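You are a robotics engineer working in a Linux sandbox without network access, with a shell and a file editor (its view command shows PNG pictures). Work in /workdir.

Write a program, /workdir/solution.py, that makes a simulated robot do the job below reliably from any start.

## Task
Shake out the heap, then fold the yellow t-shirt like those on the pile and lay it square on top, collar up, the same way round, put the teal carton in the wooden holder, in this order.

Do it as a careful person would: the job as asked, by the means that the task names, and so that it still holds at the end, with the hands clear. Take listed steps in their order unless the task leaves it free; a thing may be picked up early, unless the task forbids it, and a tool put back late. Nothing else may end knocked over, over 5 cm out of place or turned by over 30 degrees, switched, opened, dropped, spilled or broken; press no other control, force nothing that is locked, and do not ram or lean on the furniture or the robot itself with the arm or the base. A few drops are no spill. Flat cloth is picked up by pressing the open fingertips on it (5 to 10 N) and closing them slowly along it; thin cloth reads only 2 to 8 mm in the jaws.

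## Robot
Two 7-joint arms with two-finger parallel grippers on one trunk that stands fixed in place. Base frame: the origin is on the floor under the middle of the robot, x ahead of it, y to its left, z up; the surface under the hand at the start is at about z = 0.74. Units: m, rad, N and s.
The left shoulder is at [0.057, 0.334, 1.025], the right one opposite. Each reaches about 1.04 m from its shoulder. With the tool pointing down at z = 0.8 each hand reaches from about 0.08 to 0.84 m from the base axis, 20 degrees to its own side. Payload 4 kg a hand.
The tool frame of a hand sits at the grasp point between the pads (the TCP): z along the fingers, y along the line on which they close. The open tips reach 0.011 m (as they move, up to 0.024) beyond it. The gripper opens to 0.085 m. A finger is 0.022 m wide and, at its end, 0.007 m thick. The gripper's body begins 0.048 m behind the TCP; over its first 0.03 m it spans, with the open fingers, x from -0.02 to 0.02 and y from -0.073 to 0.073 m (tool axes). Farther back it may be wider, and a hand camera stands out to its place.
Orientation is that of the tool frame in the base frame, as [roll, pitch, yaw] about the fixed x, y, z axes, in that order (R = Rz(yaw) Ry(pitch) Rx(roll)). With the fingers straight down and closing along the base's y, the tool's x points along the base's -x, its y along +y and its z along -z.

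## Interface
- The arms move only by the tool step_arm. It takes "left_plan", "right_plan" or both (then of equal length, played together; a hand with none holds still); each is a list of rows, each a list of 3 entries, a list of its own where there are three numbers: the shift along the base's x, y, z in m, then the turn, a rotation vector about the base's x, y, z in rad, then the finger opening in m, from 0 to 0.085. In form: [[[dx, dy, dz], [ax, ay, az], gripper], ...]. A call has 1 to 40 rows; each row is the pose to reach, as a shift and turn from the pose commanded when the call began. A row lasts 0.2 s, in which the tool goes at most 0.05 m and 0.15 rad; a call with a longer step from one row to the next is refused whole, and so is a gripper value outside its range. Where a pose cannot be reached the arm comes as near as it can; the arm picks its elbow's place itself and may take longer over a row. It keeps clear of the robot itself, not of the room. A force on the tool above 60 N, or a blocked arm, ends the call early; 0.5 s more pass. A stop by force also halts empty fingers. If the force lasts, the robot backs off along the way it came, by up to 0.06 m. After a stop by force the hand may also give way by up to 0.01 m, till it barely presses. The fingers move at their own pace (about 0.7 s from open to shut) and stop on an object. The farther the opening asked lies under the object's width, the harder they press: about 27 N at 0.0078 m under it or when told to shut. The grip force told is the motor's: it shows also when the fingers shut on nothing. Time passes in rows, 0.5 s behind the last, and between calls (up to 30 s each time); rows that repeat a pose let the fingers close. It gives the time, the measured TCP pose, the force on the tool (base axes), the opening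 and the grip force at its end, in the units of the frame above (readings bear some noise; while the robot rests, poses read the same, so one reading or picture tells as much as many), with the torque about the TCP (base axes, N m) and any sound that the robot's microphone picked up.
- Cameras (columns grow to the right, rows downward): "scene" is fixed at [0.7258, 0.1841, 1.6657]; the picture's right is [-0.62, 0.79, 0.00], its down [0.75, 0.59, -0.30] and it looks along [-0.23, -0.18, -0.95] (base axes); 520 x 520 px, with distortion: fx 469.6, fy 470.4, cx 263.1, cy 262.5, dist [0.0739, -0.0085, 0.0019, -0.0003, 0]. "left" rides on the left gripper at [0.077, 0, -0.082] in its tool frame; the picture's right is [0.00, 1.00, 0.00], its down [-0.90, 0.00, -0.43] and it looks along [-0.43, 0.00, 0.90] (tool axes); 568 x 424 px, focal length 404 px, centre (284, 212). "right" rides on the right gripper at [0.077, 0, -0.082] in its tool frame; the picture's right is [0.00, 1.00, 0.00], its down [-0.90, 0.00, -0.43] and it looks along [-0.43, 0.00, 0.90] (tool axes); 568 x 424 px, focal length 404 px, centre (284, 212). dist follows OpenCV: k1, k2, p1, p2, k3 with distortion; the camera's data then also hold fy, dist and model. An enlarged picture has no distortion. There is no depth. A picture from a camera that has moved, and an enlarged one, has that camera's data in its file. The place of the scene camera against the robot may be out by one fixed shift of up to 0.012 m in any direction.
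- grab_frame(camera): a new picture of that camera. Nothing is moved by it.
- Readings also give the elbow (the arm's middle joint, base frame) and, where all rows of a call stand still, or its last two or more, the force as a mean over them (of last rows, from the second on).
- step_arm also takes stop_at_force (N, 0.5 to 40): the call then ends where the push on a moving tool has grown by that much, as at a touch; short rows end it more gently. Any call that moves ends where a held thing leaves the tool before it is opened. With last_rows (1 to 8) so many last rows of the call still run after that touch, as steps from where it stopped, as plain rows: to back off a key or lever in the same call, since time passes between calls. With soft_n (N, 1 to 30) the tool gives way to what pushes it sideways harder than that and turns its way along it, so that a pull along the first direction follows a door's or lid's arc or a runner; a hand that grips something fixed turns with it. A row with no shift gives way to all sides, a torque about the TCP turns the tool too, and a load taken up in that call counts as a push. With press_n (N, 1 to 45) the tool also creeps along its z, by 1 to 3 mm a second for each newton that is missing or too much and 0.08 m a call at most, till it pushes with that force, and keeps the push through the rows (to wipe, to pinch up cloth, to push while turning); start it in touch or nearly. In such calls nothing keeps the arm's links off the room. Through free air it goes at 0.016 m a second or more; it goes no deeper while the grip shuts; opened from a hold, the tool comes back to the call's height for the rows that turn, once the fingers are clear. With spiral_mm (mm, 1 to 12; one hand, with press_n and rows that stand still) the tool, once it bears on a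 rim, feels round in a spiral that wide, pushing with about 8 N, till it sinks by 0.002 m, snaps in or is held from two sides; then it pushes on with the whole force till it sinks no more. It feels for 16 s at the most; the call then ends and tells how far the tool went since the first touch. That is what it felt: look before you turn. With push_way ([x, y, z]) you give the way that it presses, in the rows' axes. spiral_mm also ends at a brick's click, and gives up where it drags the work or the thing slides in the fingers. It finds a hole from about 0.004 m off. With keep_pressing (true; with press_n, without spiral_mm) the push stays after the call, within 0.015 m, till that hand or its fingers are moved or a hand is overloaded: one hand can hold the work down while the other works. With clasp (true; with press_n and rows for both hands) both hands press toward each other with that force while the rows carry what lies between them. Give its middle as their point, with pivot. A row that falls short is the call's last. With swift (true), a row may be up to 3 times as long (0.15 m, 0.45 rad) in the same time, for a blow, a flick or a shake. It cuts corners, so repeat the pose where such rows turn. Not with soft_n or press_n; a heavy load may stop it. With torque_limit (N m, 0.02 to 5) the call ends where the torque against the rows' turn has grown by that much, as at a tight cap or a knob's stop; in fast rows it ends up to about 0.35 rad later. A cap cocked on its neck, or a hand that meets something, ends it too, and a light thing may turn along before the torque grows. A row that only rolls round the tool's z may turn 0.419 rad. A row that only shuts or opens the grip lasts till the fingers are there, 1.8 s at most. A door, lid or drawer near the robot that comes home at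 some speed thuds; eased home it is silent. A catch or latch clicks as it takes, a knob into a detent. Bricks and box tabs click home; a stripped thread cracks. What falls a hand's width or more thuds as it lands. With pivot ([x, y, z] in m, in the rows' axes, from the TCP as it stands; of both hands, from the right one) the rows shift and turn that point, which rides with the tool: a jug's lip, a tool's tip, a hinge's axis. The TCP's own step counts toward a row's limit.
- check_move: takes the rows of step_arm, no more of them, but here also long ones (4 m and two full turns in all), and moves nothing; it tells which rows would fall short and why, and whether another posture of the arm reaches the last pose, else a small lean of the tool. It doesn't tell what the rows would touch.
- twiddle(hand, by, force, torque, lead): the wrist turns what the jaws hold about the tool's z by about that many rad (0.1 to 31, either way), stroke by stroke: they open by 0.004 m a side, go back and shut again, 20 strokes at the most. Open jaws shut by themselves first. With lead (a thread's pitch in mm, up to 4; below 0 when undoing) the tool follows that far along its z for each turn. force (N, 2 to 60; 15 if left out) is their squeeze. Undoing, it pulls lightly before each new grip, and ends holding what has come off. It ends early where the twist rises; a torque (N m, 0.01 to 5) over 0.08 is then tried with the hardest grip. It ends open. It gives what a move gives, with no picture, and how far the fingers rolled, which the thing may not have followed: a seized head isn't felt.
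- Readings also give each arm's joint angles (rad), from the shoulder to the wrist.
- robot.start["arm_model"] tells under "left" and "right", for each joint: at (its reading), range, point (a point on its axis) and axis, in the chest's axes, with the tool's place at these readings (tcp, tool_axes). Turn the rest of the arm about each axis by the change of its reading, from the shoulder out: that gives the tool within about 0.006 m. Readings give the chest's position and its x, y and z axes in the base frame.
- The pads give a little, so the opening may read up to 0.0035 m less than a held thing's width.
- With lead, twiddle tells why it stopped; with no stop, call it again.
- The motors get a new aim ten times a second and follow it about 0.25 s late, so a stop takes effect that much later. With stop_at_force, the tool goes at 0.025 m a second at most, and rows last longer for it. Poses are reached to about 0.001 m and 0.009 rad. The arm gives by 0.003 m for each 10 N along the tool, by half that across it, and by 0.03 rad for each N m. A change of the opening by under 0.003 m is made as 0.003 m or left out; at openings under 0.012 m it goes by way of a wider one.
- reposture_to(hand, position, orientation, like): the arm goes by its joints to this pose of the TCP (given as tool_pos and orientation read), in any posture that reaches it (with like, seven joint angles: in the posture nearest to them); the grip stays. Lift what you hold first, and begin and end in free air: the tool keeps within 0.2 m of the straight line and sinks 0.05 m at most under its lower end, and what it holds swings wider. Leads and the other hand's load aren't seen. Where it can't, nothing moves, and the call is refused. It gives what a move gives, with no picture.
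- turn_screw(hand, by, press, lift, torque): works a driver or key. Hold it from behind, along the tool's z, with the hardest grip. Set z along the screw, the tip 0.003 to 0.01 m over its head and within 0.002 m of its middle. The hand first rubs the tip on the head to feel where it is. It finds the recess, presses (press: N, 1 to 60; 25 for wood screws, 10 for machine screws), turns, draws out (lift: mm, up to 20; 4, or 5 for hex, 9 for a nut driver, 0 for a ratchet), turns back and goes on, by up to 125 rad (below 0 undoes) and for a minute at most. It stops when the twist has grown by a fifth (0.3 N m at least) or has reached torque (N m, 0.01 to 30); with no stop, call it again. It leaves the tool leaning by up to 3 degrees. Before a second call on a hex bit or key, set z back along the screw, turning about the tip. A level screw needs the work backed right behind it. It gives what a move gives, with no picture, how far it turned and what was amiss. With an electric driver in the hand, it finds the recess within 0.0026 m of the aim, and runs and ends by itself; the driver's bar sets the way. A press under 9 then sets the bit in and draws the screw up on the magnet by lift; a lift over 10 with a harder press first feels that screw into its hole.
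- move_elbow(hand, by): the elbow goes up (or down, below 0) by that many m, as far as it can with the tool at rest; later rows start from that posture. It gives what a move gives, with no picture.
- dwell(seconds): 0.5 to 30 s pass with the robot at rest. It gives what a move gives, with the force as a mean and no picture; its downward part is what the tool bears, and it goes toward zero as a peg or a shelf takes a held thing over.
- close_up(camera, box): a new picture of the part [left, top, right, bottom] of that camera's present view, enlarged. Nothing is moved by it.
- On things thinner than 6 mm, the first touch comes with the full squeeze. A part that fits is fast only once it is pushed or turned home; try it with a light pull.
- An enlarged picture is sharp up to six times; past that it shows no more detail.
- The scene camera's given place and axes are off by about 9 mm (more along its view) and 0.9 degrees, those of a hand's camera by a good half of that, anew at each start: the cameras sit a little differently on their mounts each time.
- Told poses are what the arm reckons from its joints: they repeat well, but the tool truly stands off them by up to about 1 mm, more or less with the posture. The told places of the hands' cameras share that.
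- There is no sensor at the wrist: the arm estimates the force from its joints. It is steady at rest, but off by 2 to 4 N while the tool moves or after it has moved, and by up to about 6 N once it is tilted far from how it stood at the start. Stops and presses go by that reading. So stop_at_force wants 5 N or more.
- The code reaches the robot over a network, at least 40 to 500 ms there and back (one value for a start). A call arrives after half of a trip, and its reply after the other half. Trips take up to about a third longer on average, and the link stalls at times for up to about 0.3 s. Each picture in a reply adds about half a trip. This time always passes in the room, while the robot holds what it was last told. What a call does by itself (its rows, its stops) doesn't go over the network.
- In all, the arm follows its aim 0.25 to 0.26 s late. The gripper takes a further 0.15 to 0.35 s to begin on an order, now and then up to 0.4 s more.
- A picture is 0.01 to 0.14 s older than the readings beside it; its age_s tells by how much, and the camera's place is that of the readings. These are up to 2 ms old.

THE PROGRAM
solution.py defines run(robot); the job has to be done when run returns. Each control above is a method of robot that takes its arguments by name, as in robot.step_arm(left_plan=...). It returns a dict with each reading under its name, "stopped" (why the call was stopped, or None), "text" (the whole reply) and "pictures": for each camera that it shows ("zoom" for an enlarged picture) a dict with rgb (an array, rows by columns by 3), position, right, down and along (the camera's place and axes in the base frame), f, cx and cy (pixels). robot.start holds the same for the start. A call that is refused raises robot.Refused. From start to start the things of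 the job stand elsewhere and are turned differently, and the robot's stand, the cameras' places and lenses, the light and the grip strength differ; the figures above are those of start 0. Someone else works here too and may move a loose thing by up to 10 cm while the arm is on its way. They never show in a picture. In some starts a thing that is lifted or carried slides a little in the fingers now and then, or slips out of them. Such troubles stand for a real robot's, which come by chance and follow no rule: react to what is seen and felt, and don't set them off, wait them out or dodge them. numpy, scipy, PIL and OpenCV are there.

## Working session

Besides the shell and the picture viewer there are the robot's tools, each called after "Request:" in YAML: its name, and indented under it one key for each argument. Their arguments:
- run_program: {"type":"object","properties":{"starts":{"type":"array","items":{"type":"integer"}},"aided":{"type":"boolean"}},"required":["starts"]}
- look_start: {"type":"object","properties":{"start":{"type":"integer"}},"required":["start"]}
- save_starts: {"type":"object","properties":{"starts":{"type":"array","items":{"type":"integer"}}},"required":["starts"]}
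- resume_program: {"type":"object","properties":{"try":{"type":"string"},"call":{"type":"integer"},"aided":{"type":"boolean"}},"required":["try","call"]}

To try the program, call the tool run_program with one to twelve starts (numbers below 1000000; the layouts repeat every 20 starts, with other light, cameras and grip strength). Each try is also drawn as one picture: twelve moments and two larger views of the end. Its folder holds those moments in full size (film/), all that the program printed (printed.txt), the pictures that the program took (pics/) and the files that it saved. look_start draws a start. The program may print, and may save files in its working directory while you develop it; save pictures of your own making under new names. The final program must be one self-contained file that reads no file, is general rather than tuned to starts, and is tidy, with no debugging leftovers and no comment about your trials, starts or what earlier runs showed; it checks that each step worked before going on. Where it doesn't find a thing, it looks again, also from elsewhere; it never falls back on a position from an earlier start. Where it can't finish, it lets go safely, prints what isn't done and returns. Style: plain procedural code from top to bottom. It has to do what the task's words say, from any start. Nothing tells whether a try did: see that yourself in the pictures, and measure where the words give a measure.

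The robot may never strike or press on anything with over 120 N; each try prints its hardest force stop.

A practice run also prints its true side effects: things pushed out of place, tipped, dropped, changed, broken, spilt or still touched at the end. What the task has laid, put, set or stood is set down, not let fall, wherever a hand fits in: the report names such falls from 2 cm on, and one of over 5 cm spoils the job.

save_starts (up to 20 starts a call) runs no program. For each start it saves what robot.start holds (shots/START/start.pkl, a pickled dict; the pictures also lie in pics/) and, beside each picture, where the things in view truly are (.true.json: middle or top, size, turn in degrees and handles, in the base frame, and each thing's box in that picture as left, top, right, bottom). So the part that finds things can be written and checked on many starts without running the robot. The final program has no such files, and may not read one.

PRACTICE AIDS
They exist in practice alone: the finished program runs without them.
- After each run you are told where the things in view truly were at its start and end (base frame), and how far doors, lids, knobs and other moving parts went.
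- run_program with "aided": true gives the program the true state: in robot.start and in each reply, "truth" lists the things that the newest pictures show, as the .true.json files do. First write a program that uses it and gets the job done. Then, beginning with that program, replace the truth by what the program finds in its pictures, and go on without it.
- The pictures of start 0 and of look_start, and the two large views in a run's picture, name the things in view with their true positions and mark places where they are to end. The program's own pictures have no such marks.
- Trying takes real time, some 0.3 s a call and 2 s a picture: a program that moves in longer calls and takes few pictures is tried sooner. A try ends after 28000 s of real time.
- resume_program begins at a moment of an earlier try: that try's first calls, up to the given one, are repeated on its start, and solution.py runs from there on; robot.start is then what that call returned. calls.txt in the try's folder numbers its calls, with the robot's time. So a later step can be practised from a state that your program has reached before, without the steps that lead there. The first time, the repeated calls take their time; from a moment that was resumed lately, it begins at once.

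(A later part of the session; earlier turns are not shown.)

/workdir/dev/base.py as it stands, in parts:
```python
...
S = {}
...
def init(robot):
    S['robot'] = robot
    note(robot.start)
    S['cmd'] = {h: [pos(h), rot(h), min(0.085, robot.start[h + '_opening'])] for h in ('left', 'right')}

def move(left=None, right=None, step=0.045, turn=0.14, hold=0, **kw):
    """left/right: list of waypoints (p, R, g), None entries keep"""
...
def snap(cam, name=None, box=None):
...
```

```bash
cd /workdir; ls -R runs/002_start0 | head -60; cat runs/002_start0/printed.txt | head -60; cat runs/002_start0/calls.txt
```

```text
runs/002_start0:
calls.txt
film
film.png
heap.pkl
heap.png
hl.pkl
hl.png
hl2.pkl
hl2.png
hr.pkl
hr.png
hr2.pkl
hr2.png
pics
pile.pkl
pile.png
pilez.pkl
pilez.png
printed.txt
scfull.pkl
scfull.png
scz.pkl
scz.png
solution.py

runs/002_start0/film:
00_0s.png
01_0s.png
02_0s.png
03_6s.png
04_6s.png
05_6s.png
06_6s.png
07_6s.png
08_6s.png
09_8s.png
10_8s.png
11_8s.png

runs/002_start0/pics:
000_left.json
000_left.png
000_right.json
000_right.png
000_scene.json
000_scene.png
002_left.json
002_left.png
003_right.json
003_right.png
004_zoom.json
004_zoom.png
005_zoom.json
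005_zoom.png
006_zoom.json
006_zoom.png
009_left.json
009_left.png
010_right.json
dict_keys(['stopped', 'text', 'time', 'left_tool_pos', 'left_orientation', 'left_wrist_force', 'left_wrist_torque', 'left_opening', 'left_gripper_force', 'left_joint angles', 'left_elbow', 'right_tool_pos', 'right_orientation', 'right_wrist_force', 'right_wrist_torque', 'right_opening', 'right_gripper_force', 'right_joint angles', 'right_elbow', 'chest position', 'chest axes', 'truth', 'pictures', 'arm_model'])
   left t=2.2 wall 2.3 [0.5684 0.3878 1.0273] err 0.0783 0.0852 [1.1, -0.4, -0.2] None
   right t=2.2 wall 2.3 [ 0.5744 -0.0819  1.0362] err 0.0947 0.0852 [1.2, -0.2, -0.8] None
time: 2.2
left_tool_pos: [0.5684, 0.3878, 1.0273]
left_orientation: [-3.141, -0.295, -3.14]
left_wrist_force: [1.1, -0.4, -0.2]
left_wrist_torque: [0.08, 0.06, -0.15]
left_opening: 0.0852
left_gripper_force: 0.0
left_joint angles: [-0.405, 0.894, -0.937, 0.827, 0.611, 1.943, 2.89]
left_elbow: [0.355, 0.465, 1.292]
right_tool_pos: [0.5744, -0.0819, 1.0362]
right_orientation: [-3.14, -0.284, 3.138]
right_wrist_force: [1.2, -0.2, -0.8]
right_wrist_torque: [0.08, 0.31, 0.08]
right_opening: 0.0852
right_gripper_force: 0.1
right_joint angles: [0.286, 0.997, -0.606, 0.396, 0.358, 2.053, 2.567]
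right_elbow: [0.399, -0.237, 1.256]
right hand out of reach, approached as far as the arm can: row 4 (row 4: joint 6 at its end (1 is at the shoulder); short by 0.008 m and 0.017 rad)
left joints allow a turn about the tool's z of: [0.175, -6.283]
right joints allow a turn about the tool's z of: [5.76, -0.524]
chest position: [0.0001, 0.0, 1.0247]
chest axes: [[1.0, 0.0001, 0.0], [-0.0001, 1.0, 0.0], [0.0, 0.0, 1.0]]
dict_keys(['stopped', 'text', 'time', 'left_tool_pos', 'left_orientation', 'left_wrist_force', 'left_wrist_torque', 'left_opening', 'left_gripper_force', 'left_joint angles', 'left_elbow', 'right_tool_pos', 'right_orientation', 'right_wrist_force', 'right_wrist_torque', 'right_opening', 'right_gripper_force', 'right_joint angles', 'right_elbow', 'right hand out of reach, approached as far as the arm can', "left joints allow a turn about the tool's z of", "right joints allow a turn about the tool's z of", 'chest position', 'chest axes', 'truth', 'pictures'])
dict_keys([])
  snap left pile (424, 568, 3) wall 0.6
  snap right heap (424, 568, 3) wall 0.6
  snap left pilez (424, 568, 3) wall 0.5
  snap scene scz (520, 520, 3) wall 0.6
  snap scene scfull (520, 520, 3) wall 0.6
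   left t=6.0 wall 1.2 [0.572  0.3954 1.0662] err 0.2397 0.0852 [1.1, 2.0, 0.1] None
   right t=6.0 wall 1.2 [ 0.5746 -0.083   1.0444] err 0.2574 0.0852 [-0.6, -0.8, -0.2] None
  snap left hl (424, 568, 3) wall 0.7
  snap right hr (424, 568, 3) wall 0.5
   left t=7.6 wall 0.7 [0.5849 0.4027 1.1056] err 0.2084 0.0852 [1.8, -0.1, 0.3] None
   right t=7.6 wall 0.7 [ 0.5823 -0.0857  1.0758] err 0.2346 0.0852 [0.0, -0.3, -0.1] None
  snap left hl2 (424, 568, 3) wall 0.5
  snap right hr2 (424, 568, 3) wall 0.5
time: 7.6
left_tool_pos: [0.5849, 0.4027, 1.1056]
left_orientation: [-3.14, -0.185, -3.14]
left_wrist_force: [1.8, -0.1, 0.3]
left_wrist_torque: [0.04, 0.2, -0.06]
left_opening: 0.0852
left_gripper_force: 0.0
left_joint angles: [-0.337, 0.817, -0.805, 0.593, 0.559, 2.046, 3.035]
left_elbow: [0.344, 0.437, 1.3157]
right_tool_pos: [0.5823, -0.0857, 1.0758]
right_orientation: [3.131, -0.194, 3.14]
right_wrist_force: [0.0, -0.3, -0.1]
right_wrist_torque: [0.22, 0.27, -0.04]
right_opening: 0.0852
right_gripper_force: 0.1
right_joint angles: [0.379, 0.904, -0.066, 0.367, -0.042, 2.046, 2.698]
right_elbow: [0.3689, -0.2128, 1.285]
right hand out of reach, approached as far as the arm can: row 1 (row 1: joint 6 at its end (1 is at the shoulder); short by 0.013 m and 0.017 rad)
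left joints allow a turn about the tool's z of: [0.0, -6.283]
right joints allow a turn about the tool's z of: [5.76, -0.349]
1 2.2 s step_arm
2 2.4 s grab_frame
3 2.7 s grab_frame
4 3.0 s close_up
5 3.3 s close_up
6 3.6 s close_up
7 6.0 s step_arm
8 6.2 s grab_frame
9 6.5 s grab_frame
10 7.6 s step_arm
11 7.8 s grab_frame
12 8.1 s grab_frame
```

View /workdir/runs/002_start0/film.png

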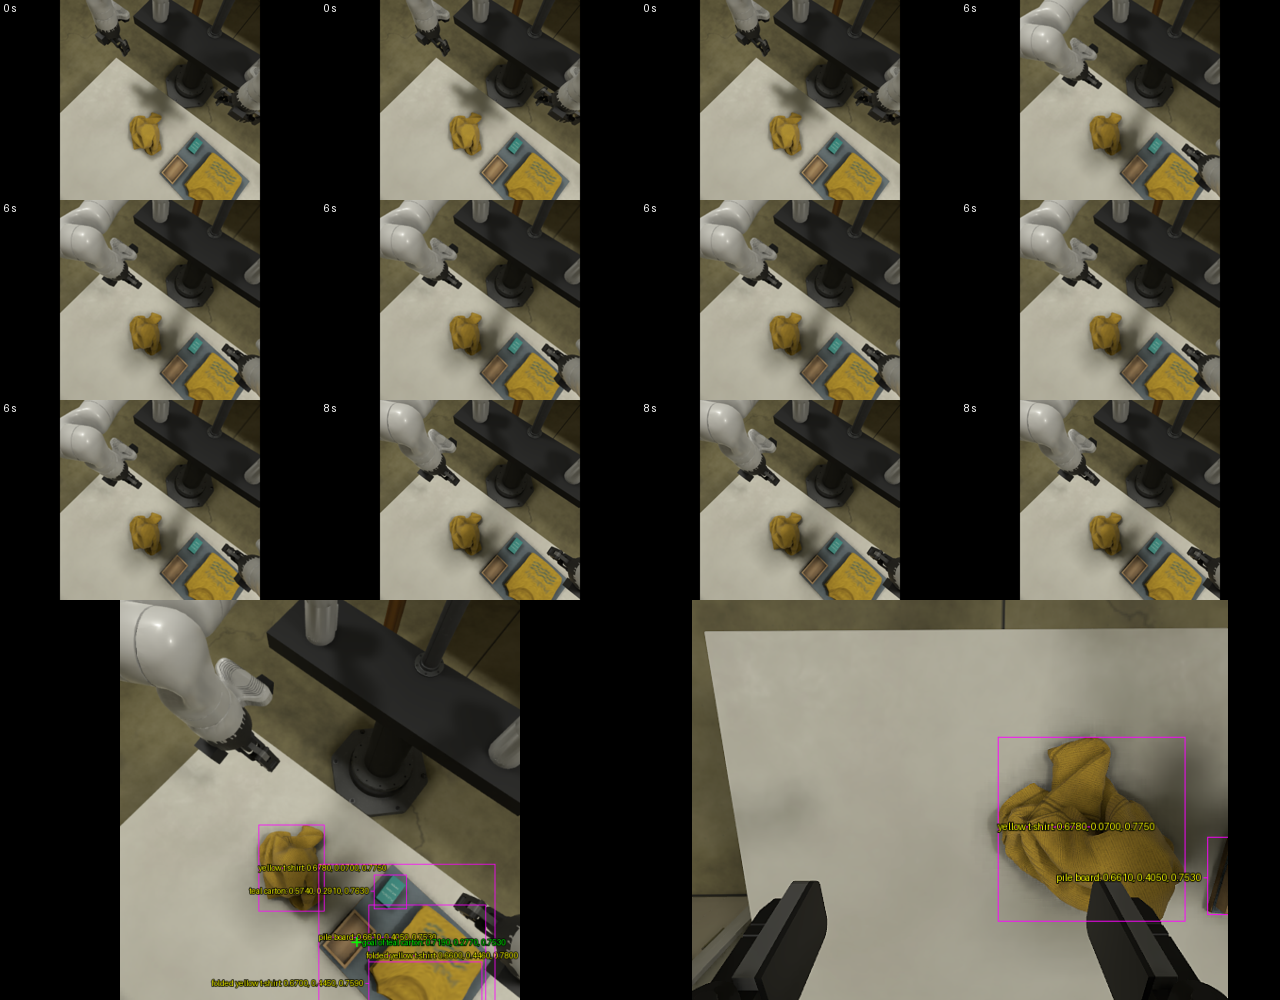

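```bash
cd /workdir; cat > dev/mont.py <<'EOF'
import sys, cv2, numpy as np, os
def mont(files, out, cols=3, w=None):
    ims=[cv2.imread(f) if isinstance(f,str) else f for f in files]
    if w: ims=[cv2.resize(i,(w,int(i.shape[0]*w/i.shape[1])),interpolation=cv2.INTER_AREA) for i in ims]
    H=max(i.shape[0] for i in ims); W=max(i.shape[1] for i in ims)
    rows=(len(ims)+cols-1)//cols
    M=np.zeros((rows*H,cols*W,3),np.uint8)
    for k,i in enumerate(ims):
        y,x=k//cols*H,k%cols*W
        M[y:y+i.shape[0],x:x+i.shape[1]]=i
        if isinstance(files[k],str): cv2.putText(M,os.path.basename(files[k])[:-4],(x+3,y+14),0,0.5,(0,0,255),1)
    cv2.imwrite(out,M)
if __name__=='__main__':
    mont(sys.argv[4:],sys.argv[1],int(sys.argv[2]),int(sys.argv[3]))
EOF
cd runs/002_start0; python3 ../../dev/mont.py ../../view/m.jpg 3 0 pile.png pilez.png heap.png scz.png scfull.png hl2.png
```

```text
(no output)
```

View /workdir/view/m.jpg

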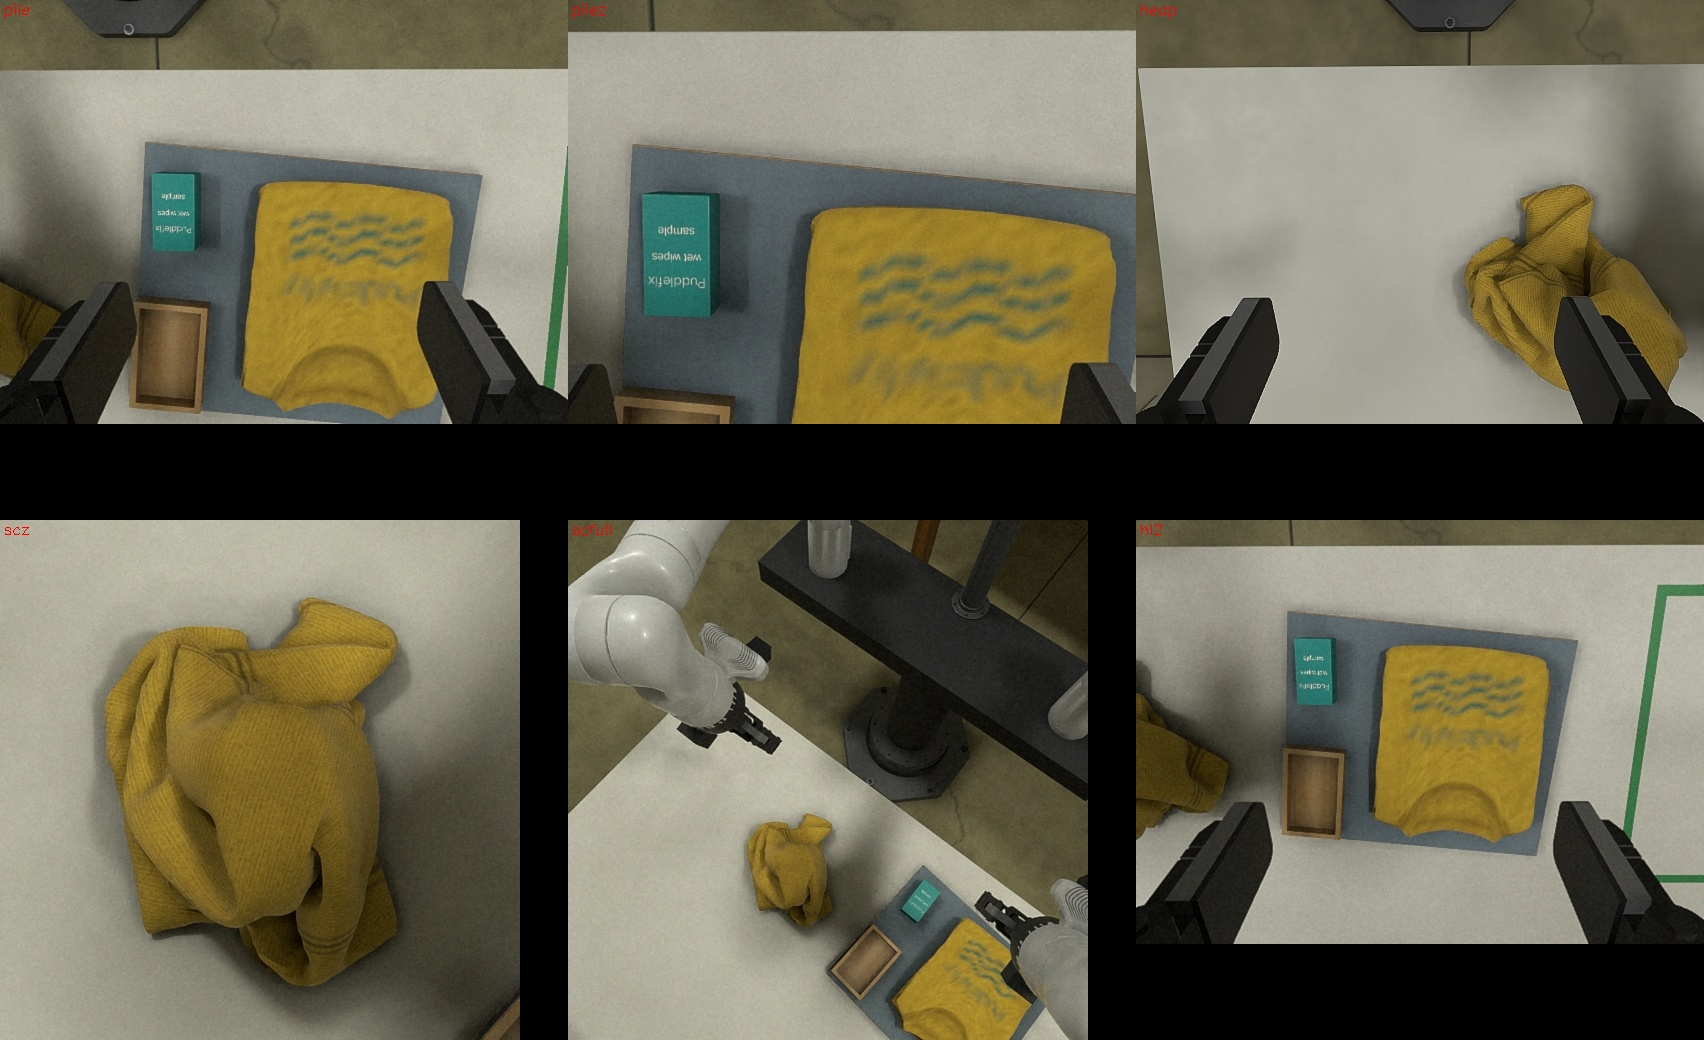

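```bash
cd /workdir; cat > dev/kin.py <<'EOF'
import numpy as np, pickle
from scipy.spatial.transform import Rotation as Rot
st=pickle.load(open('/workdir/shots/0/start.pkl','rb'))
def rodr(a,t):
    K=np.array([[0,-a[2],a[1]],[a[2],0,-a[0]],[-a[1],a[0],0]])
    return np.eye(3)+np.sin(t)*K+(1-np.cos(t))*K@K
class Arm:
    def __init__(s,h):
        m=st['arm_model'][h]; s.at=np.array(m['at']); s.rng=np.array(m['range']); s.P=np.array(m['point'])+st['chest position']; s.A=np.array(m['axis']); s.A/=np.linalg.norm(s.A,axis=1)[:,None]
        s.tcp=np.array(m['tcp'])+st['chest position']; s.R=np.array(m['tool_axes']).T
    def fk(s,q):
        R=np.eye(3);t=np.zeros(3);Ps=[];As=[]
        for i in range(7):
            p=R@s.P[i]+t;a=R@s.A[i];Ps.append(p);As.append(a)
            Q=rodr(a,q[i]-s.at[i]);R=Q@R;t=Q@(t-p)+p
        return R@s.tcp+t,R@s.R,np.array(Ps),np.array(As)
    def ik(s,p,R,q=None,n=80):
        q=s.at.copy() if q is None else q.copy()
        for _ in range(n):
            x,Rx,Ps,As=s.fk(q)
            e=np.r_[p-x,0.3*Rot.from_matrix(R@Rx.T).as_rotvec()]
            if np.linalg.norm(e)<5e-4:break
            J=np.vstack([np.cross(As,x-Ps).T,0.3*As.T])
            e2=e*min(1,0.1/np.linalg.norm(e))
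            free=np.ones(7)
            for k in range(3):
                Jf=J*free
                dq=Jf.T@np.linalg.solve(Jf@Jf.T+3e-4*np.eye(6),e2)
                bad=((q+dq>s.rng[:,1])&(q>=s.rng[:,1]-1e-3))|((q+dq<s.rng[:,0])&(q<=s.rng[:,0]+1e-3))
                if not (bad&(free>0)).any():break
                free[bad]=0
            q=np.clip(q+dq,s.rng[:,0],s.rng[:,1])
        return q,np.linalg.norm(e)
DOWN=np.diag([-1.,1,-1])
def ry(a): return Rot.from_rotvec([0,a,0]).as_matrix()
def rx(a): return Rot.from_rotvec([a,0,0]).as_matrix()
def rz(a): return Rot.from_rotvec([0,0,a]).as_matrix()
if __name__=='__main__':
    a=Arm('right')
    for tilt in (0,-0.4,-0.8,-1.2,-1.57):
        print('tilt',tilt,' x ranges for y=-0.33,0,0.2,0.45')
        for z in (0.74,0.8,0.9,1.0,1.1,1.2,1.3,1.4,1.5):
            out=[]
            for y in (-0.33,0,0.2,0.45):
                ok=[x for x in np.arange(0.2,1.12,0.03) if a.ik(np.array([x,y,z]),ry(tilt)@DOWN,n=40)[1]<2e-3]
                out.append('%.2f-%.2f'%(min(ok),max(ok)) if ok else '   --    ')
            print('  z',z,out)
EOF
time python3 dev/kin.py
python3 - <<'EOF'
import pickle,numpy as np
def gp(p,u,v,z=0.74):
    d=p['along']+p['right']*(u-p['cx'])/p['f']+p['down']*(v-p['cy'])/p['f']
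    return np.round(p['position']+d*(z-p['position'][2])/d[2],3)
for s,pts in ((0,[(147,150),(0,293),(520,425)]),(16,[(205,100),(0,222),(520,520),(0,380),(85,520)]),(8,[(157,145),(0,355),(0,470),(70,520)]),(4,[(222,503),(520,520)]),(1,[(22,25),(0,130),(360,88)])):
    st=pickle.load(open(f'/workdir/shots/{s}/start.pkl','rb'))
    print(s,[gp(st['pictures']['scene'],*q) for q in pts])
EOF
```

```text
tilt 0  x ranges for y=-0.33,0,0.2,0.45
  z 0.74 ['0.32-0.77', '0.20-0.71', '0.20-0.56', '   --    ']
  z 0.8 ['0.29-0.77', '0.20-0.71', '0.20-0.56', '   --    ']
  z 0.9 ['0.23-0.77', '0.20-0.68', '0.20-0.53', '   --    ']
  z 1.0 ['0.20-0.71', '0.20-0.65', '0.20-0.47', '   --    ']
  z 1.1 ['0.20-0.68', '0.20-0.59', '0.20-0.38', '   --    ']
  z 1.2 ['0.20-0.56', '0.20-0.47', '   --    ', '   --    ']
  z 1.3 ['   --    ', '   --    ', '   --    ', '   --    ']
  z 1.4 ['   --    ', '   --    ', '   --    ', '   --    ']
  z 1.5 ['   --    ', '   --    ', '   --    ', '   --    ']
tilt -0.4  x ranges for y=-0.33,0,0.2,0.45
  z 0.74 ['0.44-0.89', '0.20-0.83', '0.20-0.68', '   --    ']
  z 0.8 ['0.44-0.89', '0.20-0.83', '0.20-0.68', '   --    ']
  z 0.9 ['0.35-0.89', '0.20-0.80', '0.20-0.65', '   --    ']
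  z 1.0 ['0.20-0.86', '0.20-0.77', '0.20-0.62', '   --    ']
  z 1.1 ['0.20-0.80', '0.20-0.71', '0.20-0.53', '   --    ']
  z 1.2 ['0.20-0.74', '0.20-0.65', '0.20-0.38', '   --    ']
  z 1.3 ['0.20-0.65', '0.20-0.50', '   --    ', '   --    ']
  z 1.4 ['0.35-0.41', '   --    ', '   --    ', '   --    ']
  z 1.5 ['   --    ', '   --    ', '   --    ', '   --    ']
tilt -0.8  x ranges for y=-0.33,0,0.2,0.45
  z 0.74 ['0.53-1.01', '0.20-0.92', '0.20-0.77', '   --    ']
  z 0.8 ['0.53-1.01', '0.20-0.92', '0.20-0.77', '   --    ']
  z 0.9 ['0.53-1.01', '0.20-0.92', '0.20-0.77', '   --    ']
  z 1.0 ['0.44-0.98', '0.20-0.89', '0.20-0.74', '   --    ']
  z 1.1 ['0.20-0.95', '0.20-0.86', '0.20-0.68', '   --    ']
  z 1.2 ['0.20-0.89', '0.20-0.80', '0.20-0.59', '   --    ']
  z 1.3 ['0.20-0.80', '0.20-0.71', '0.20-0.41', '   --    ']
  z 1.4 ['0.20-0.71', '0.20-0.56', '   --    ', '   --    ']
  z 1.5 ['0.23-0.53', '   --    ', '   --    ', '   --    ']
tilt -1.2  x ranges for y=-0.33,0,0.2,0.45
  z 0.74 ['0.53-1.04', '0.20-0.98', '0.20-0.83', '   --    ']
  z 0.8 ['0.59-1.07', '0.20-0.98', '0.20-0.83', '   --    ']
  z 0.9 ['0.62-1.07', '0.20-0.98', '0.20-0.86', '   --    ']
  z 1.0 ['0.59-1.07', '0.20-0.98', '0.20-0.83', '   --    ']
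  z 1.1 ['0.20-1.04', '0.20-0.98', '0.20-0.80', '   --    ']
  z 1.2 ['0.20-1.01', '0.20-0.92', '0.20-0.77', '   --    ']
  z 1.3 ['0.20-0.95', '0.20-0.86', '0.20-0.68', '   --    ']
  z 1.4 ['0.20-0.89', '0.20-0.77', '0.20-0.50', '   --    ']
  z 1.5 ['0.20-0.77', '0.20-0.62', '   --    ', '   --    ']
tilt -1.57  x ranges for y=-0.33,0,0.2,0.45
  z 0.74 ['0.20-1.04', '0.20-0.95', '0.20-0.77', '   --    ']
  z 0.8 ['0.20-1.07', '0.20-0.98', '0.20-0.83', '   --    ']
  z 0.9 ['0.59-1.07', '0.20-1.01', '0.20-0.86', '   --    ']
  z 1.0 ['0.62-1.10', '0.20-1.01', '0.20-0.86', '   --    ']
  z 1.1 ['0.62-1.10', '0.20-1.01', '0.20-0.86', '   --    ']
  z 1.2 ['0.20-1.07', '0.20-0.98', '0.20-0.83', '   --    ']
  z 1.3 ['0.20-1.04', '0.20-0.95', '0.20-0.80', '   --    ']
  z 1.4 ['0.20-0.98', '0.20-0.89', '0.20-0.71', '   --    ']
  z 1.5 ['0.20-0.92', '0.20-0.80', '0.20-0.56', '   --    ']
0 [array([ 0.453, -0.361,  0.74 ]), array([ 0.88 , -0.373,  0.74 ]), array([0.452, 0.578, 0.74 ])]
16 [array([ 0.468, -0.375,  0.74 ]), array([ 1.004, -0.391,  0.74 ]), array([0.417, 0.765, 0.74 ]), array([ 1.181, -0.092,  0.74 ]), array([1.179, 0.257, 0.74 ])]
8 [array([ 0.439, -0.345,  0.74 ]), array([ 0.979, -0.372,  0.74 ]), array([ 1.148, -0.244,  0.74 ]), array([ 1.155, -0.082,  0.74 ])]
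4 [array([ 0.488, -0.326,  0.74 ]), array([ 0.993, -0.314,  0.74 ])]
1 [array([ 1.17 , -0.378,  0.74 ]), array([ 1.161, -0.148,  0.74 ]), array([ 0.446, -0.383,  0.74 ])]
real	0m39.822s
user	0m39.500s
sys	0m0.092s
```

```bash
cd /workdir; cat > dev/e2.py <<'EOF'
def look_at(p, target, up=(0,0,1)):
    """tool orientation with z toward target, camera on top"""
    z = np.array(target, float) - p; z /= np.linalg.norm(z)
    x = np.array(up, float) - z * (z @ np.array(up, float)); x /= np.linalg.norm(x)
    return np.column_stack([x, np.cross(z, x), z])

def shirt(r):
    for t in r.get('truth', []):
        if t['name'] == 'yellow t-shirt': return t

def run(robot):
    init(robot)
    print(robot.start['truth'])
    R = ry(-0.3) @ DOWN
    move(right=[([0.67, 0.07, 0.95], R, 0.06), ([0.68, 0.07, 0.81], R, 0.06)])
    move(right=(None, None, 0.0), hold=3)
    print(S['r']['text'])
    move(right=[([0.68, 0.0, 1.05], ry(-0.6) @ DOWN, None), ([0.65, -0.05, 1.42], ry(-1.4) @ DOWN, None)], step=0.04, hold=3)
    snap('scene', 's1')
    p = np.array([0.5, 0.35, 1.1])
    move(left=(p, rz(-1.1) @ ry(-1.2) @ DOWN, None))
    snap('left', 'l1'); print(shirt(S['robot'].grab_frame(camera='scene')))
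    t = time.time(); robot.dwell(seconds=3); print('dwell', time.time() - t)
    snap('left', 'l2'); snap('scene', 's2')
    for k in range(2):
        move(right=[([0.65, -0.05, 1.3], None, None), ([0.65, -0.05, 1.3], None, None), ([0.65, -0.05, 1.42], None, None), ([0.65, -0.05, 1.42], None, None)] * 3, step=0.14, swift=True)
        snap('left', 'l3_%d' % k)
    print(S['r']['text'])
EOF
cat dev/base.py dev/e2.py > solution.py
```

```text
(no output)
```

Request:
run_program:
  starts: [0]
  aided: true

```text
start 0: the program ran to its end; ended at 31 s after 14 calls; force stops 0; side effects: promo tee is still touched; picture: runs/003_start0/film.png
truly, at the start (base frame, m): yellow t-shirt middle [0.678, 0.07, 0.775], its own corners (two of the hem, then the upper outer ends) [[0.722, 0.063, 0.741], [0.672, 0.043, 0.742], [0.562, 0.061, 0.741], [0.718, 0.128, 0.741]], the middle of its top edge [0.649, 0.071, 0.796], 18% lying open; teal carton middle [0.574, 0.291, 0.763], turned -92.0 degrees; wooden holder top [0.719, 0.277, 0.753], turned -96.0 degrees; folded yellow t-shirt middle [0.66, 0.446, 0.78], turned -95.0 degrees; pile board middle [0.661, 0.405, 0.753], turned -96.0 degrees; folded yellow t-shirt middle [0.67, 0.445, 0.759], turned -97.0 degrees
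truly, at the end (base frame, m): yellow t-shirt middle [0.699, -0.045, 1.296], its own corners (two of the hem, then the upper outer ends) [[0.752, -0.03, 1.117], [0.727, -0.043, 1.131], [0.659, -0.044, 1.263], [0.723, 0.023, 1.224]], the middle of its top edge [0.651, -0.057, 1.362], 11% lying open; teal carton middle [0.574, 0.291, 0.763], turned -92.0 degrees; wooden holder top [0.719, 0.277, 0.753], turned -96.0 degrees; folded yellow t-shirt middle [0.66, 0.446, 0.78], turned -95.0 degrees; folded yellow t-shirt middle [0.67, 0.445, 0.759], turned -97.0 degrees; pile board middle [0.661, 0.405, 0.753], turned -96.0 degrees
ean force: [0.79, -0.61, 0.76]
left_wrist_torque: [0.05, 0.11, 0.02]
left_opening: 0.0852
left_gripper_force: 0.1
left_joint angles: [-0.651, 0.436, -1.168, 1.461, 0.401, 1.503, 2.634]
left_elbow: [0.1921, 0.442, 1.408]
right_tool_pos: [0.6804, 0.07, 0.8101]
right_orientation: [-3.141, 0.298, 3.138]
right_wrist_force: [0.0, 0.0, 0.6]
right_mean force: [-0.06, 0.02, 0.35]
right_wrist_torque: [0.07, 0.08, 0.19]
right_opening: 0.0068
right_gripper_force: 16.7
right_joint angles: [0.417, 1.178, -0.703, 0.85, 0.939, 1.126, 2.096]
right_elbow: [0.417, -0.179, 1.1901]
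right joints allow a turn about the tool's z of: [5.76, -1.047]
chest position: [0.0001, 0.0, 1.0247]
chest axes: [[1.0, 0.0, 0.0], [0.0, 1.0, 0.0], [0.0, 0.0, 1.0]]
   right t=11.6 wall 17.7 [ 0.6499 -0.05    1.4195] err 0.0005 0.0068 [1.5, -0.3, -4.7] None
  snap scene s1 (520, 520, 3) wall 1.1
   left t=15.3 wall 9.4 [0.4974 0.3448 1.0983] err 0.0061 0.0852 [-0.6, 2.2, 1.2] None
  snap left l1 (424, 568, 3) wall 1.0
{'name': 'yellow t-shirt', 'centre': [0.7, -0.045, 1.297], 'corners': [[0.627, -0.06, 1.355], [0.695, -0.118, 1.163], [0.769, -0.002, 1.2], [0.714, 0.032, 1.241]], 'top_z': 1.446, 'own_corners': [[0.755, -0.028, 1.119], [0.732, -0.04, 1.133], [0.66, -0.045, 1.262], [0.725, 0.025, 1.226]], 'lies_open': 0.12, 'neck': [0.652, -0.056, 1.363]}
dwell 12.430399894714355
  snap left l2 (424, 568, 3) wall 1.1
  snap scene s2 (520, 520, 3) wall 1.6
   right t=25.0 wall 23.4 [ 0.6498 -0.0494  1.4205] err 0.0008 0.0064 [2.3, 0.2, -5.9] None
  snap left l3_0 (424, 568, 3) wall 1.3
   right t=30.2 wall 14.7 [ 0.6498 -0.0498  1.42  ] err 0.0003 0.0064 [1.2, -0.6, -5.1] None
  snap left l3_1 (424, 568, 3) wall 1.0
time: 30.2
left_tool_pos: [0.497, 0.3445, 1.099]
left_orientation: [-3.04, 1.121, 2.204]
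left_wrist_force: [1.1, 2.0, -0.3]
left_wrist_torque: [-0.11, -0.36, -0.29]
left_opening: 0.0852
left_gripper_force: 0.1
left_joint angles: [-0.714, 1.826, -3.056, 1.869, 1.391, 1.93, 3.061]
left_elbow: [0.3561, 0.6098, 0.9199]
right_tool_pos: [0.6498, -0.0498, 1.42]
right_orientation: [-3.138, 1.402, -3.135]
right_wrist_force: [1.2, -0.6, -5.1]
right_wrist_torque: [0.31, -0.24, 0.33]
right_opening: 0.0064
right_gripper_force: 15.3
right_joint angles: [0.351, 0.253, -0.592, 1.234, 1.408, 0.949, 1.852]
right_elbow: [0.1579, -0.3009, 1.433]
right joints allow a turn about the tool's z of: [4.887, -1.222]
chest position: [0.0001, 0.0, 1.0247]
chest axes: [[1.0, 0.0, 0.0], [0.0, 1.0, 0.0], [0.0, 0.0, 1.0]]
```

```bash
cd /workdir; d=$(ls -d runs/* | tail -1); cat $d/printed.txt | cut -c1-600; cd $d; python3 ../../dev/mont.py ../../view/m.jpg 3 0 s1.png l1.png l2.png s2.png l3_0.png l3_1.png
```

```text
[{'name': 'yellow t-shirt', 'centre': [0.678, 0.07, 0.775], 'corners': [[0.559, 0.064, 0.751], [0.649, -0.036, 0.742], [0.771, 0.069, 0.747], [0.687, 0.174, 0.747]], 'top_z': 0.857, 'own_corners': [[0.722, 0.063, 0.741], [0.672, 0.043, 0.742], [0.562, 0.061, 0.741], [0.718, 0.128, 0.741]], 'lies_open': 0.18, 'neck': [0.649, 0.071, 0.796]}, {'name': 'teal carton', 'centre': [0.574, 0.291, 0.763], 'size': [0.038, 0.07, 0.028], 'yaw': -92.0, 'tilt': 0, 'foot_top_z': [0.749, 0.777]}, {'name': 'wooden holder', 'top': [0.719, 0.277, 0.753], 'size': [0.056, 0.096], 'yaw': -96.0}, {'name': 'folded yel
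   right t=3.2 wall 3.6 [0.68   0.0704 0.8101] err 0.0004 0.0604 [-0.3, -0.2, -0.6] None
   right t=6.9 wall 14.3 [0.6804 0.07   0.8101] err 0.0004 0.0068 [0.0, 0.0, 0.6] None
time: 6.9
left_tool_pos: [0.4635, 0.2841, 1.0809]
left_orientation: [-3.141, 0.002, 3.141]
left_wrist_force: [0.8, -0.7, 0.8]
left_mean force: [0.79, -0.61, 0.76]
left_wrist_torque: [0.05, 0.11, 0.02]
left_opening: 0.0852
left_gripper_force: 0.1
left_joint angles: [-0.651, 0.436, -1.168, 1.461, 0.401, 1.503, 2.634]
left_elbow: [0.1921, 0.442, 1.408]
right_tool_pos: [0.6804, 0.07, 0.8101]
right_orientation: [-3.141, 0.298, 3.138]
right_wrist_force: [0.0, 0.0, 0.6]
right_mean force: [-0.06, 0.02, 0.35]
right_wrist_torque: [0.07, 0.08, 0.19]
right_opening: 0.0068
right_gripper_force: 16.7
right_joint angles: [0.417, 1.178, -0.703, 0.85, 0.939, 1.126, 2.096]
right_elbow: [0.417, -0.179, 1.1901]
right joints allow a turn about the tool's z of: [5.76, -1.047]
chest position: [0.0001, 0.0, 1.0247]
chest axes: [[1.0, 0.0, 0.0], [0.0, 1.0, 0.0], [0.0, 0.0, 1.0]]
   right t=11.6 wall 17.7 [ 0.6499 -0.05    1.4195] err 0.0005 0.0068 [1.5, -0.3, -4.7] None
  snap scene s1 (520, 520, 3) wall 1.1
   left t=15.3 wall 9.4 [0.4974 0.3448 1.0983] err 0.0061 0.0852 [-0.6, 2.2, 1.2] None
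  snap left l1 (424, 568, 3) wall 1.0
{'name': 'yellow t-shirt', 'centre': [0.7, -0.045, 1.297], 'corners': [[0.627, -0.06, 1.355], [0.695, -0.118, 1.163], [0.769, -0.002, 1.2], [0.714, 0.032, 1.241]], 'top_z': 1.446, 'own_corners': [[0.755, -0.028, 1.119], [0.732, -0.04, 1.133], [0.66, -0.045, 1.262], [0.725, 0.025, 1.226]], 'lies_open': 0.12, 'neck': [0.652, -0.056, 1.363]}
dwell 12.430399894714355
  snap left l2 (424, 568, 3) wall 1.1
  snap scene s2 (520, 520, 3) wall 1.6
   right t=25.0 wall 23.4 [ 0.6498 -0.0494  1.4205] err 0.0008 0.0064 [2.3, 0.2, -5.9] None
  snap left l3_0 (424, 568, 3) wall 1.3
   right t=30.2 wall 14.7 [ 0.6498 -0.0498  1.42  ] err 0.0003 0.0064 [1.2, -0.6, -5.1] None
  snap left l3_1 (424, 568, 3) wall 1.0
time: 30.2
left_tool_pos: [0.497, 0.3445, 1.099]
left_orientation: [-3.04, 1.121, 2.204]
left_wrist_force: [1.1, 2.0, -0.3]
left_wrist_torque: [-0.11, -0.36, -0.29]
left_opening: 0.0852
left_gripper_force: 0.1
left_joint angles: [-0.714, 1.826, -3.056, 1.869, 1.391, 1.93, 3.061]
left_elbow: [0.3561, 0.6098, 0.9199]
right_tool_pos: [0.6498, -0.0498, 1.42]
right_orientation: [-3.138, 1.402, -3.135]
right_wrist_force: [1.2, -0.6, -5.1]
right_wrist_torque: [0.31, -0.24, 0.33]
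right_opening: 0.0064
right_gripper_force: 15.3
right_joint angles: [0.351, 0.253, -0.592, 1.234, 1.408, 0.949, 1.852]
right_elbow: [0.1579, -0.3009, 1.433]
right joints allow a turn about the tool's z of: [4.887, -1.222]
chest position: [0.0001, 0.0, 1.0247]
chest axes: [[1.0, 0.0, 0.0], [0.0, 1.0, 0.0], [0.0, 0.0, 1.0]]
```

View /workdir/view/m.jpg

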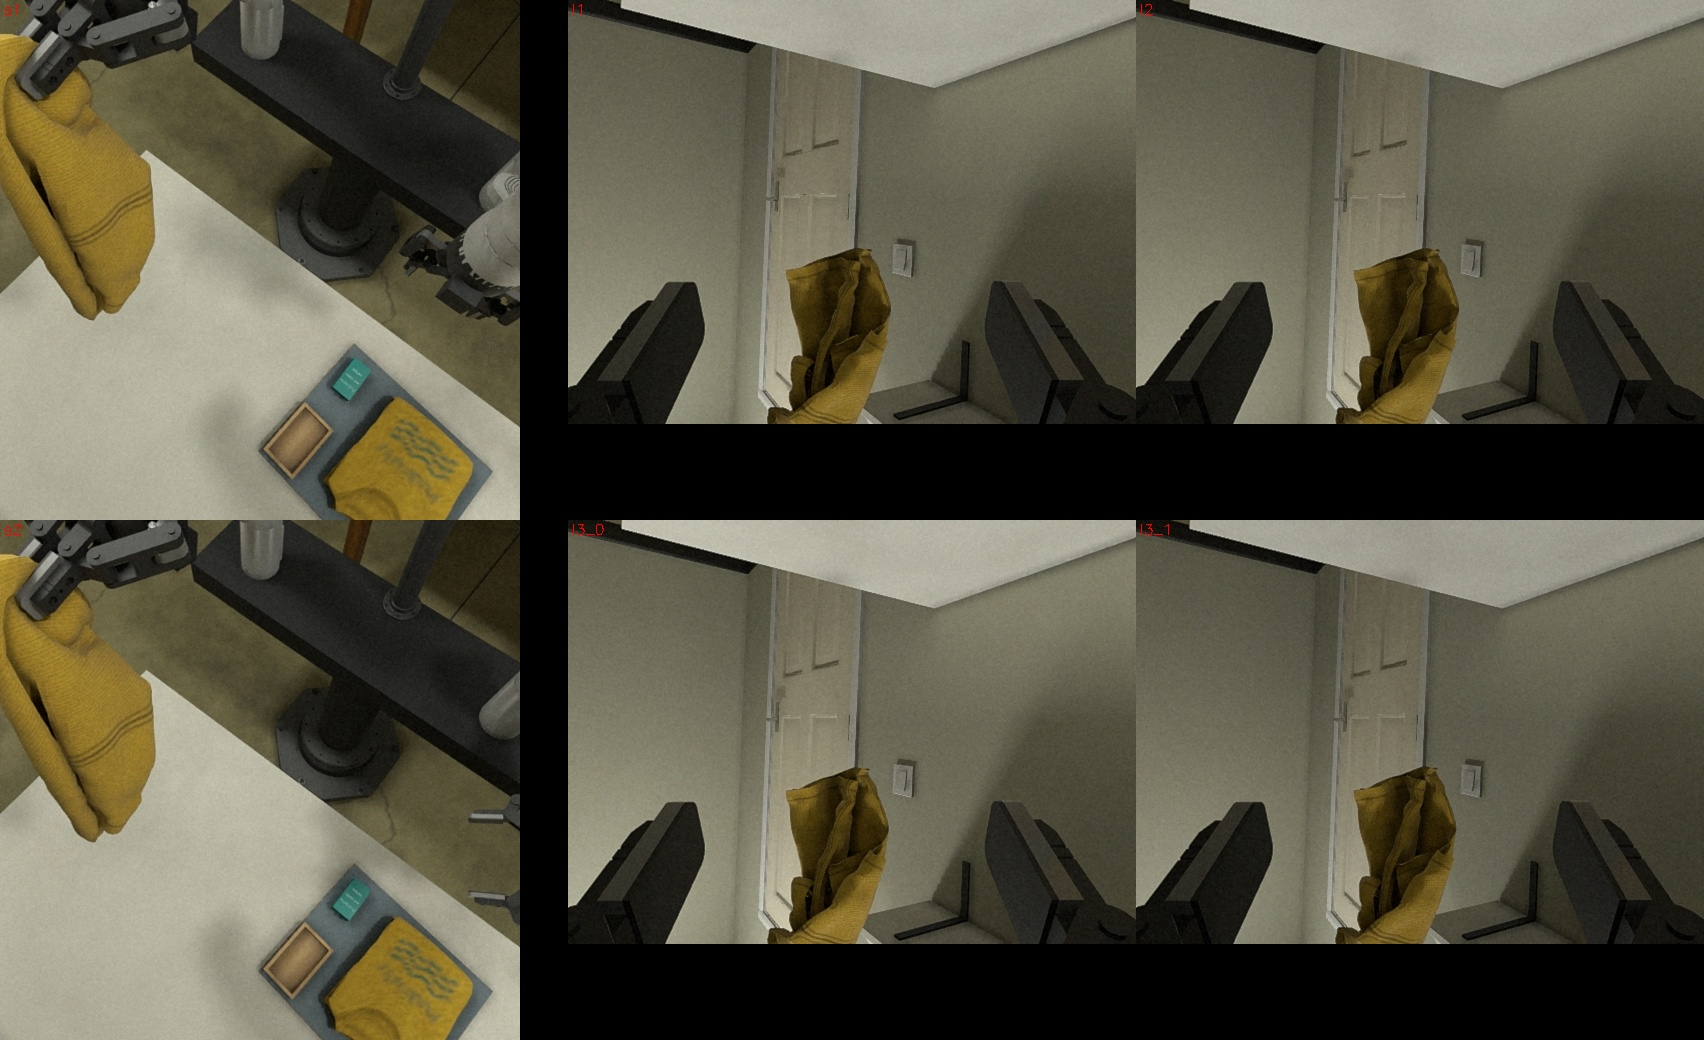

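```bash
cd /workdir; cat > dev/e3.py <<'EOF'
def shirt():
    r = S['robot'].grab_frame(camera='scene')
    for t in r.get('truth', []):
        if t['name'] == 'yellow t-shirt':
            print(t, flush=True)
            return t

def aim(yaw, tilt, roll=0):
    return rz(yaw) @ ry(-tilt) @ DOWN @ rz(roll)

def run(robot):
    init(robot)
    print('wall', time.time())
    c = np.array(shirt()['centre'])
    R = aim(0, 0.3)
    move(right=[([c[0]-0.02, c[1], 0.95], R, 0.06), ([c[0], c[1], 0.81], R, 0.06)])
    move(right=[(None, None, 0.0), ([0.66, 0.0, 1.05], aim(0, 0.6), None), ([0.62, 0.0, 1.32], aim(0.3, 1.3), None)], hold=3)
    t = shirt()
    oc = np.array(t['own_corners'])
    k = np.argmin(oc[:2, 2])
    g = oc[k] + [0, 0, 0.015]
    R = aim(-0.5, 1.1)
    move(left=[(g - 0.12 * R[:, 2], R, 0.085)])
    snap('left', 'l1')
    g = np.array(shirt()['own_corners'][k]) + [0, 0, 0.015]
    move(left=[(g + 0.005 * R[:, 2], R, 0.085), (None, None, 0)])
    snap('left', 'l2')
    move(right=[(None, None, 0.085), ([0.55, -0.25, 1.3], None, None)])
    move(left=([0.62, 0.0, 1.42], aim(-0.3, 1.3), None), right=([0.5, -0.3, 1.1], aim(0.8, 1.1), None), hold=3)
    snap('right', 'r1'); snap('scene', 's1')
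    g = np.array(shirt()['own_corners'][1 - k])
    R = aim(0.5, 1.1)
    move(right=[(g - 0.12 * R[:, 2], R, 0.085)])
    snap('right', 'r2')
    g = np.array(shirt()['own_corners'][1 - k])
    move(right=[(g + 0.01 * R[:, 2], R, 0.085), (None, None, 0)])
    snap('right', 'r3')
    move(left=([0.7, 0.09, 1.3], aim(-0.5, 1.1), None), right=([0.7, -0.21, 1.3], aim(0.5, 1.1), None), hold=3)
    snap('scene', 's2'); shirt()
    print(S['r']['text'])
    print('wall', time.time())
EOF
cat dev/base.py dev/e3.py > solution.py
```

```text
(no output)
```

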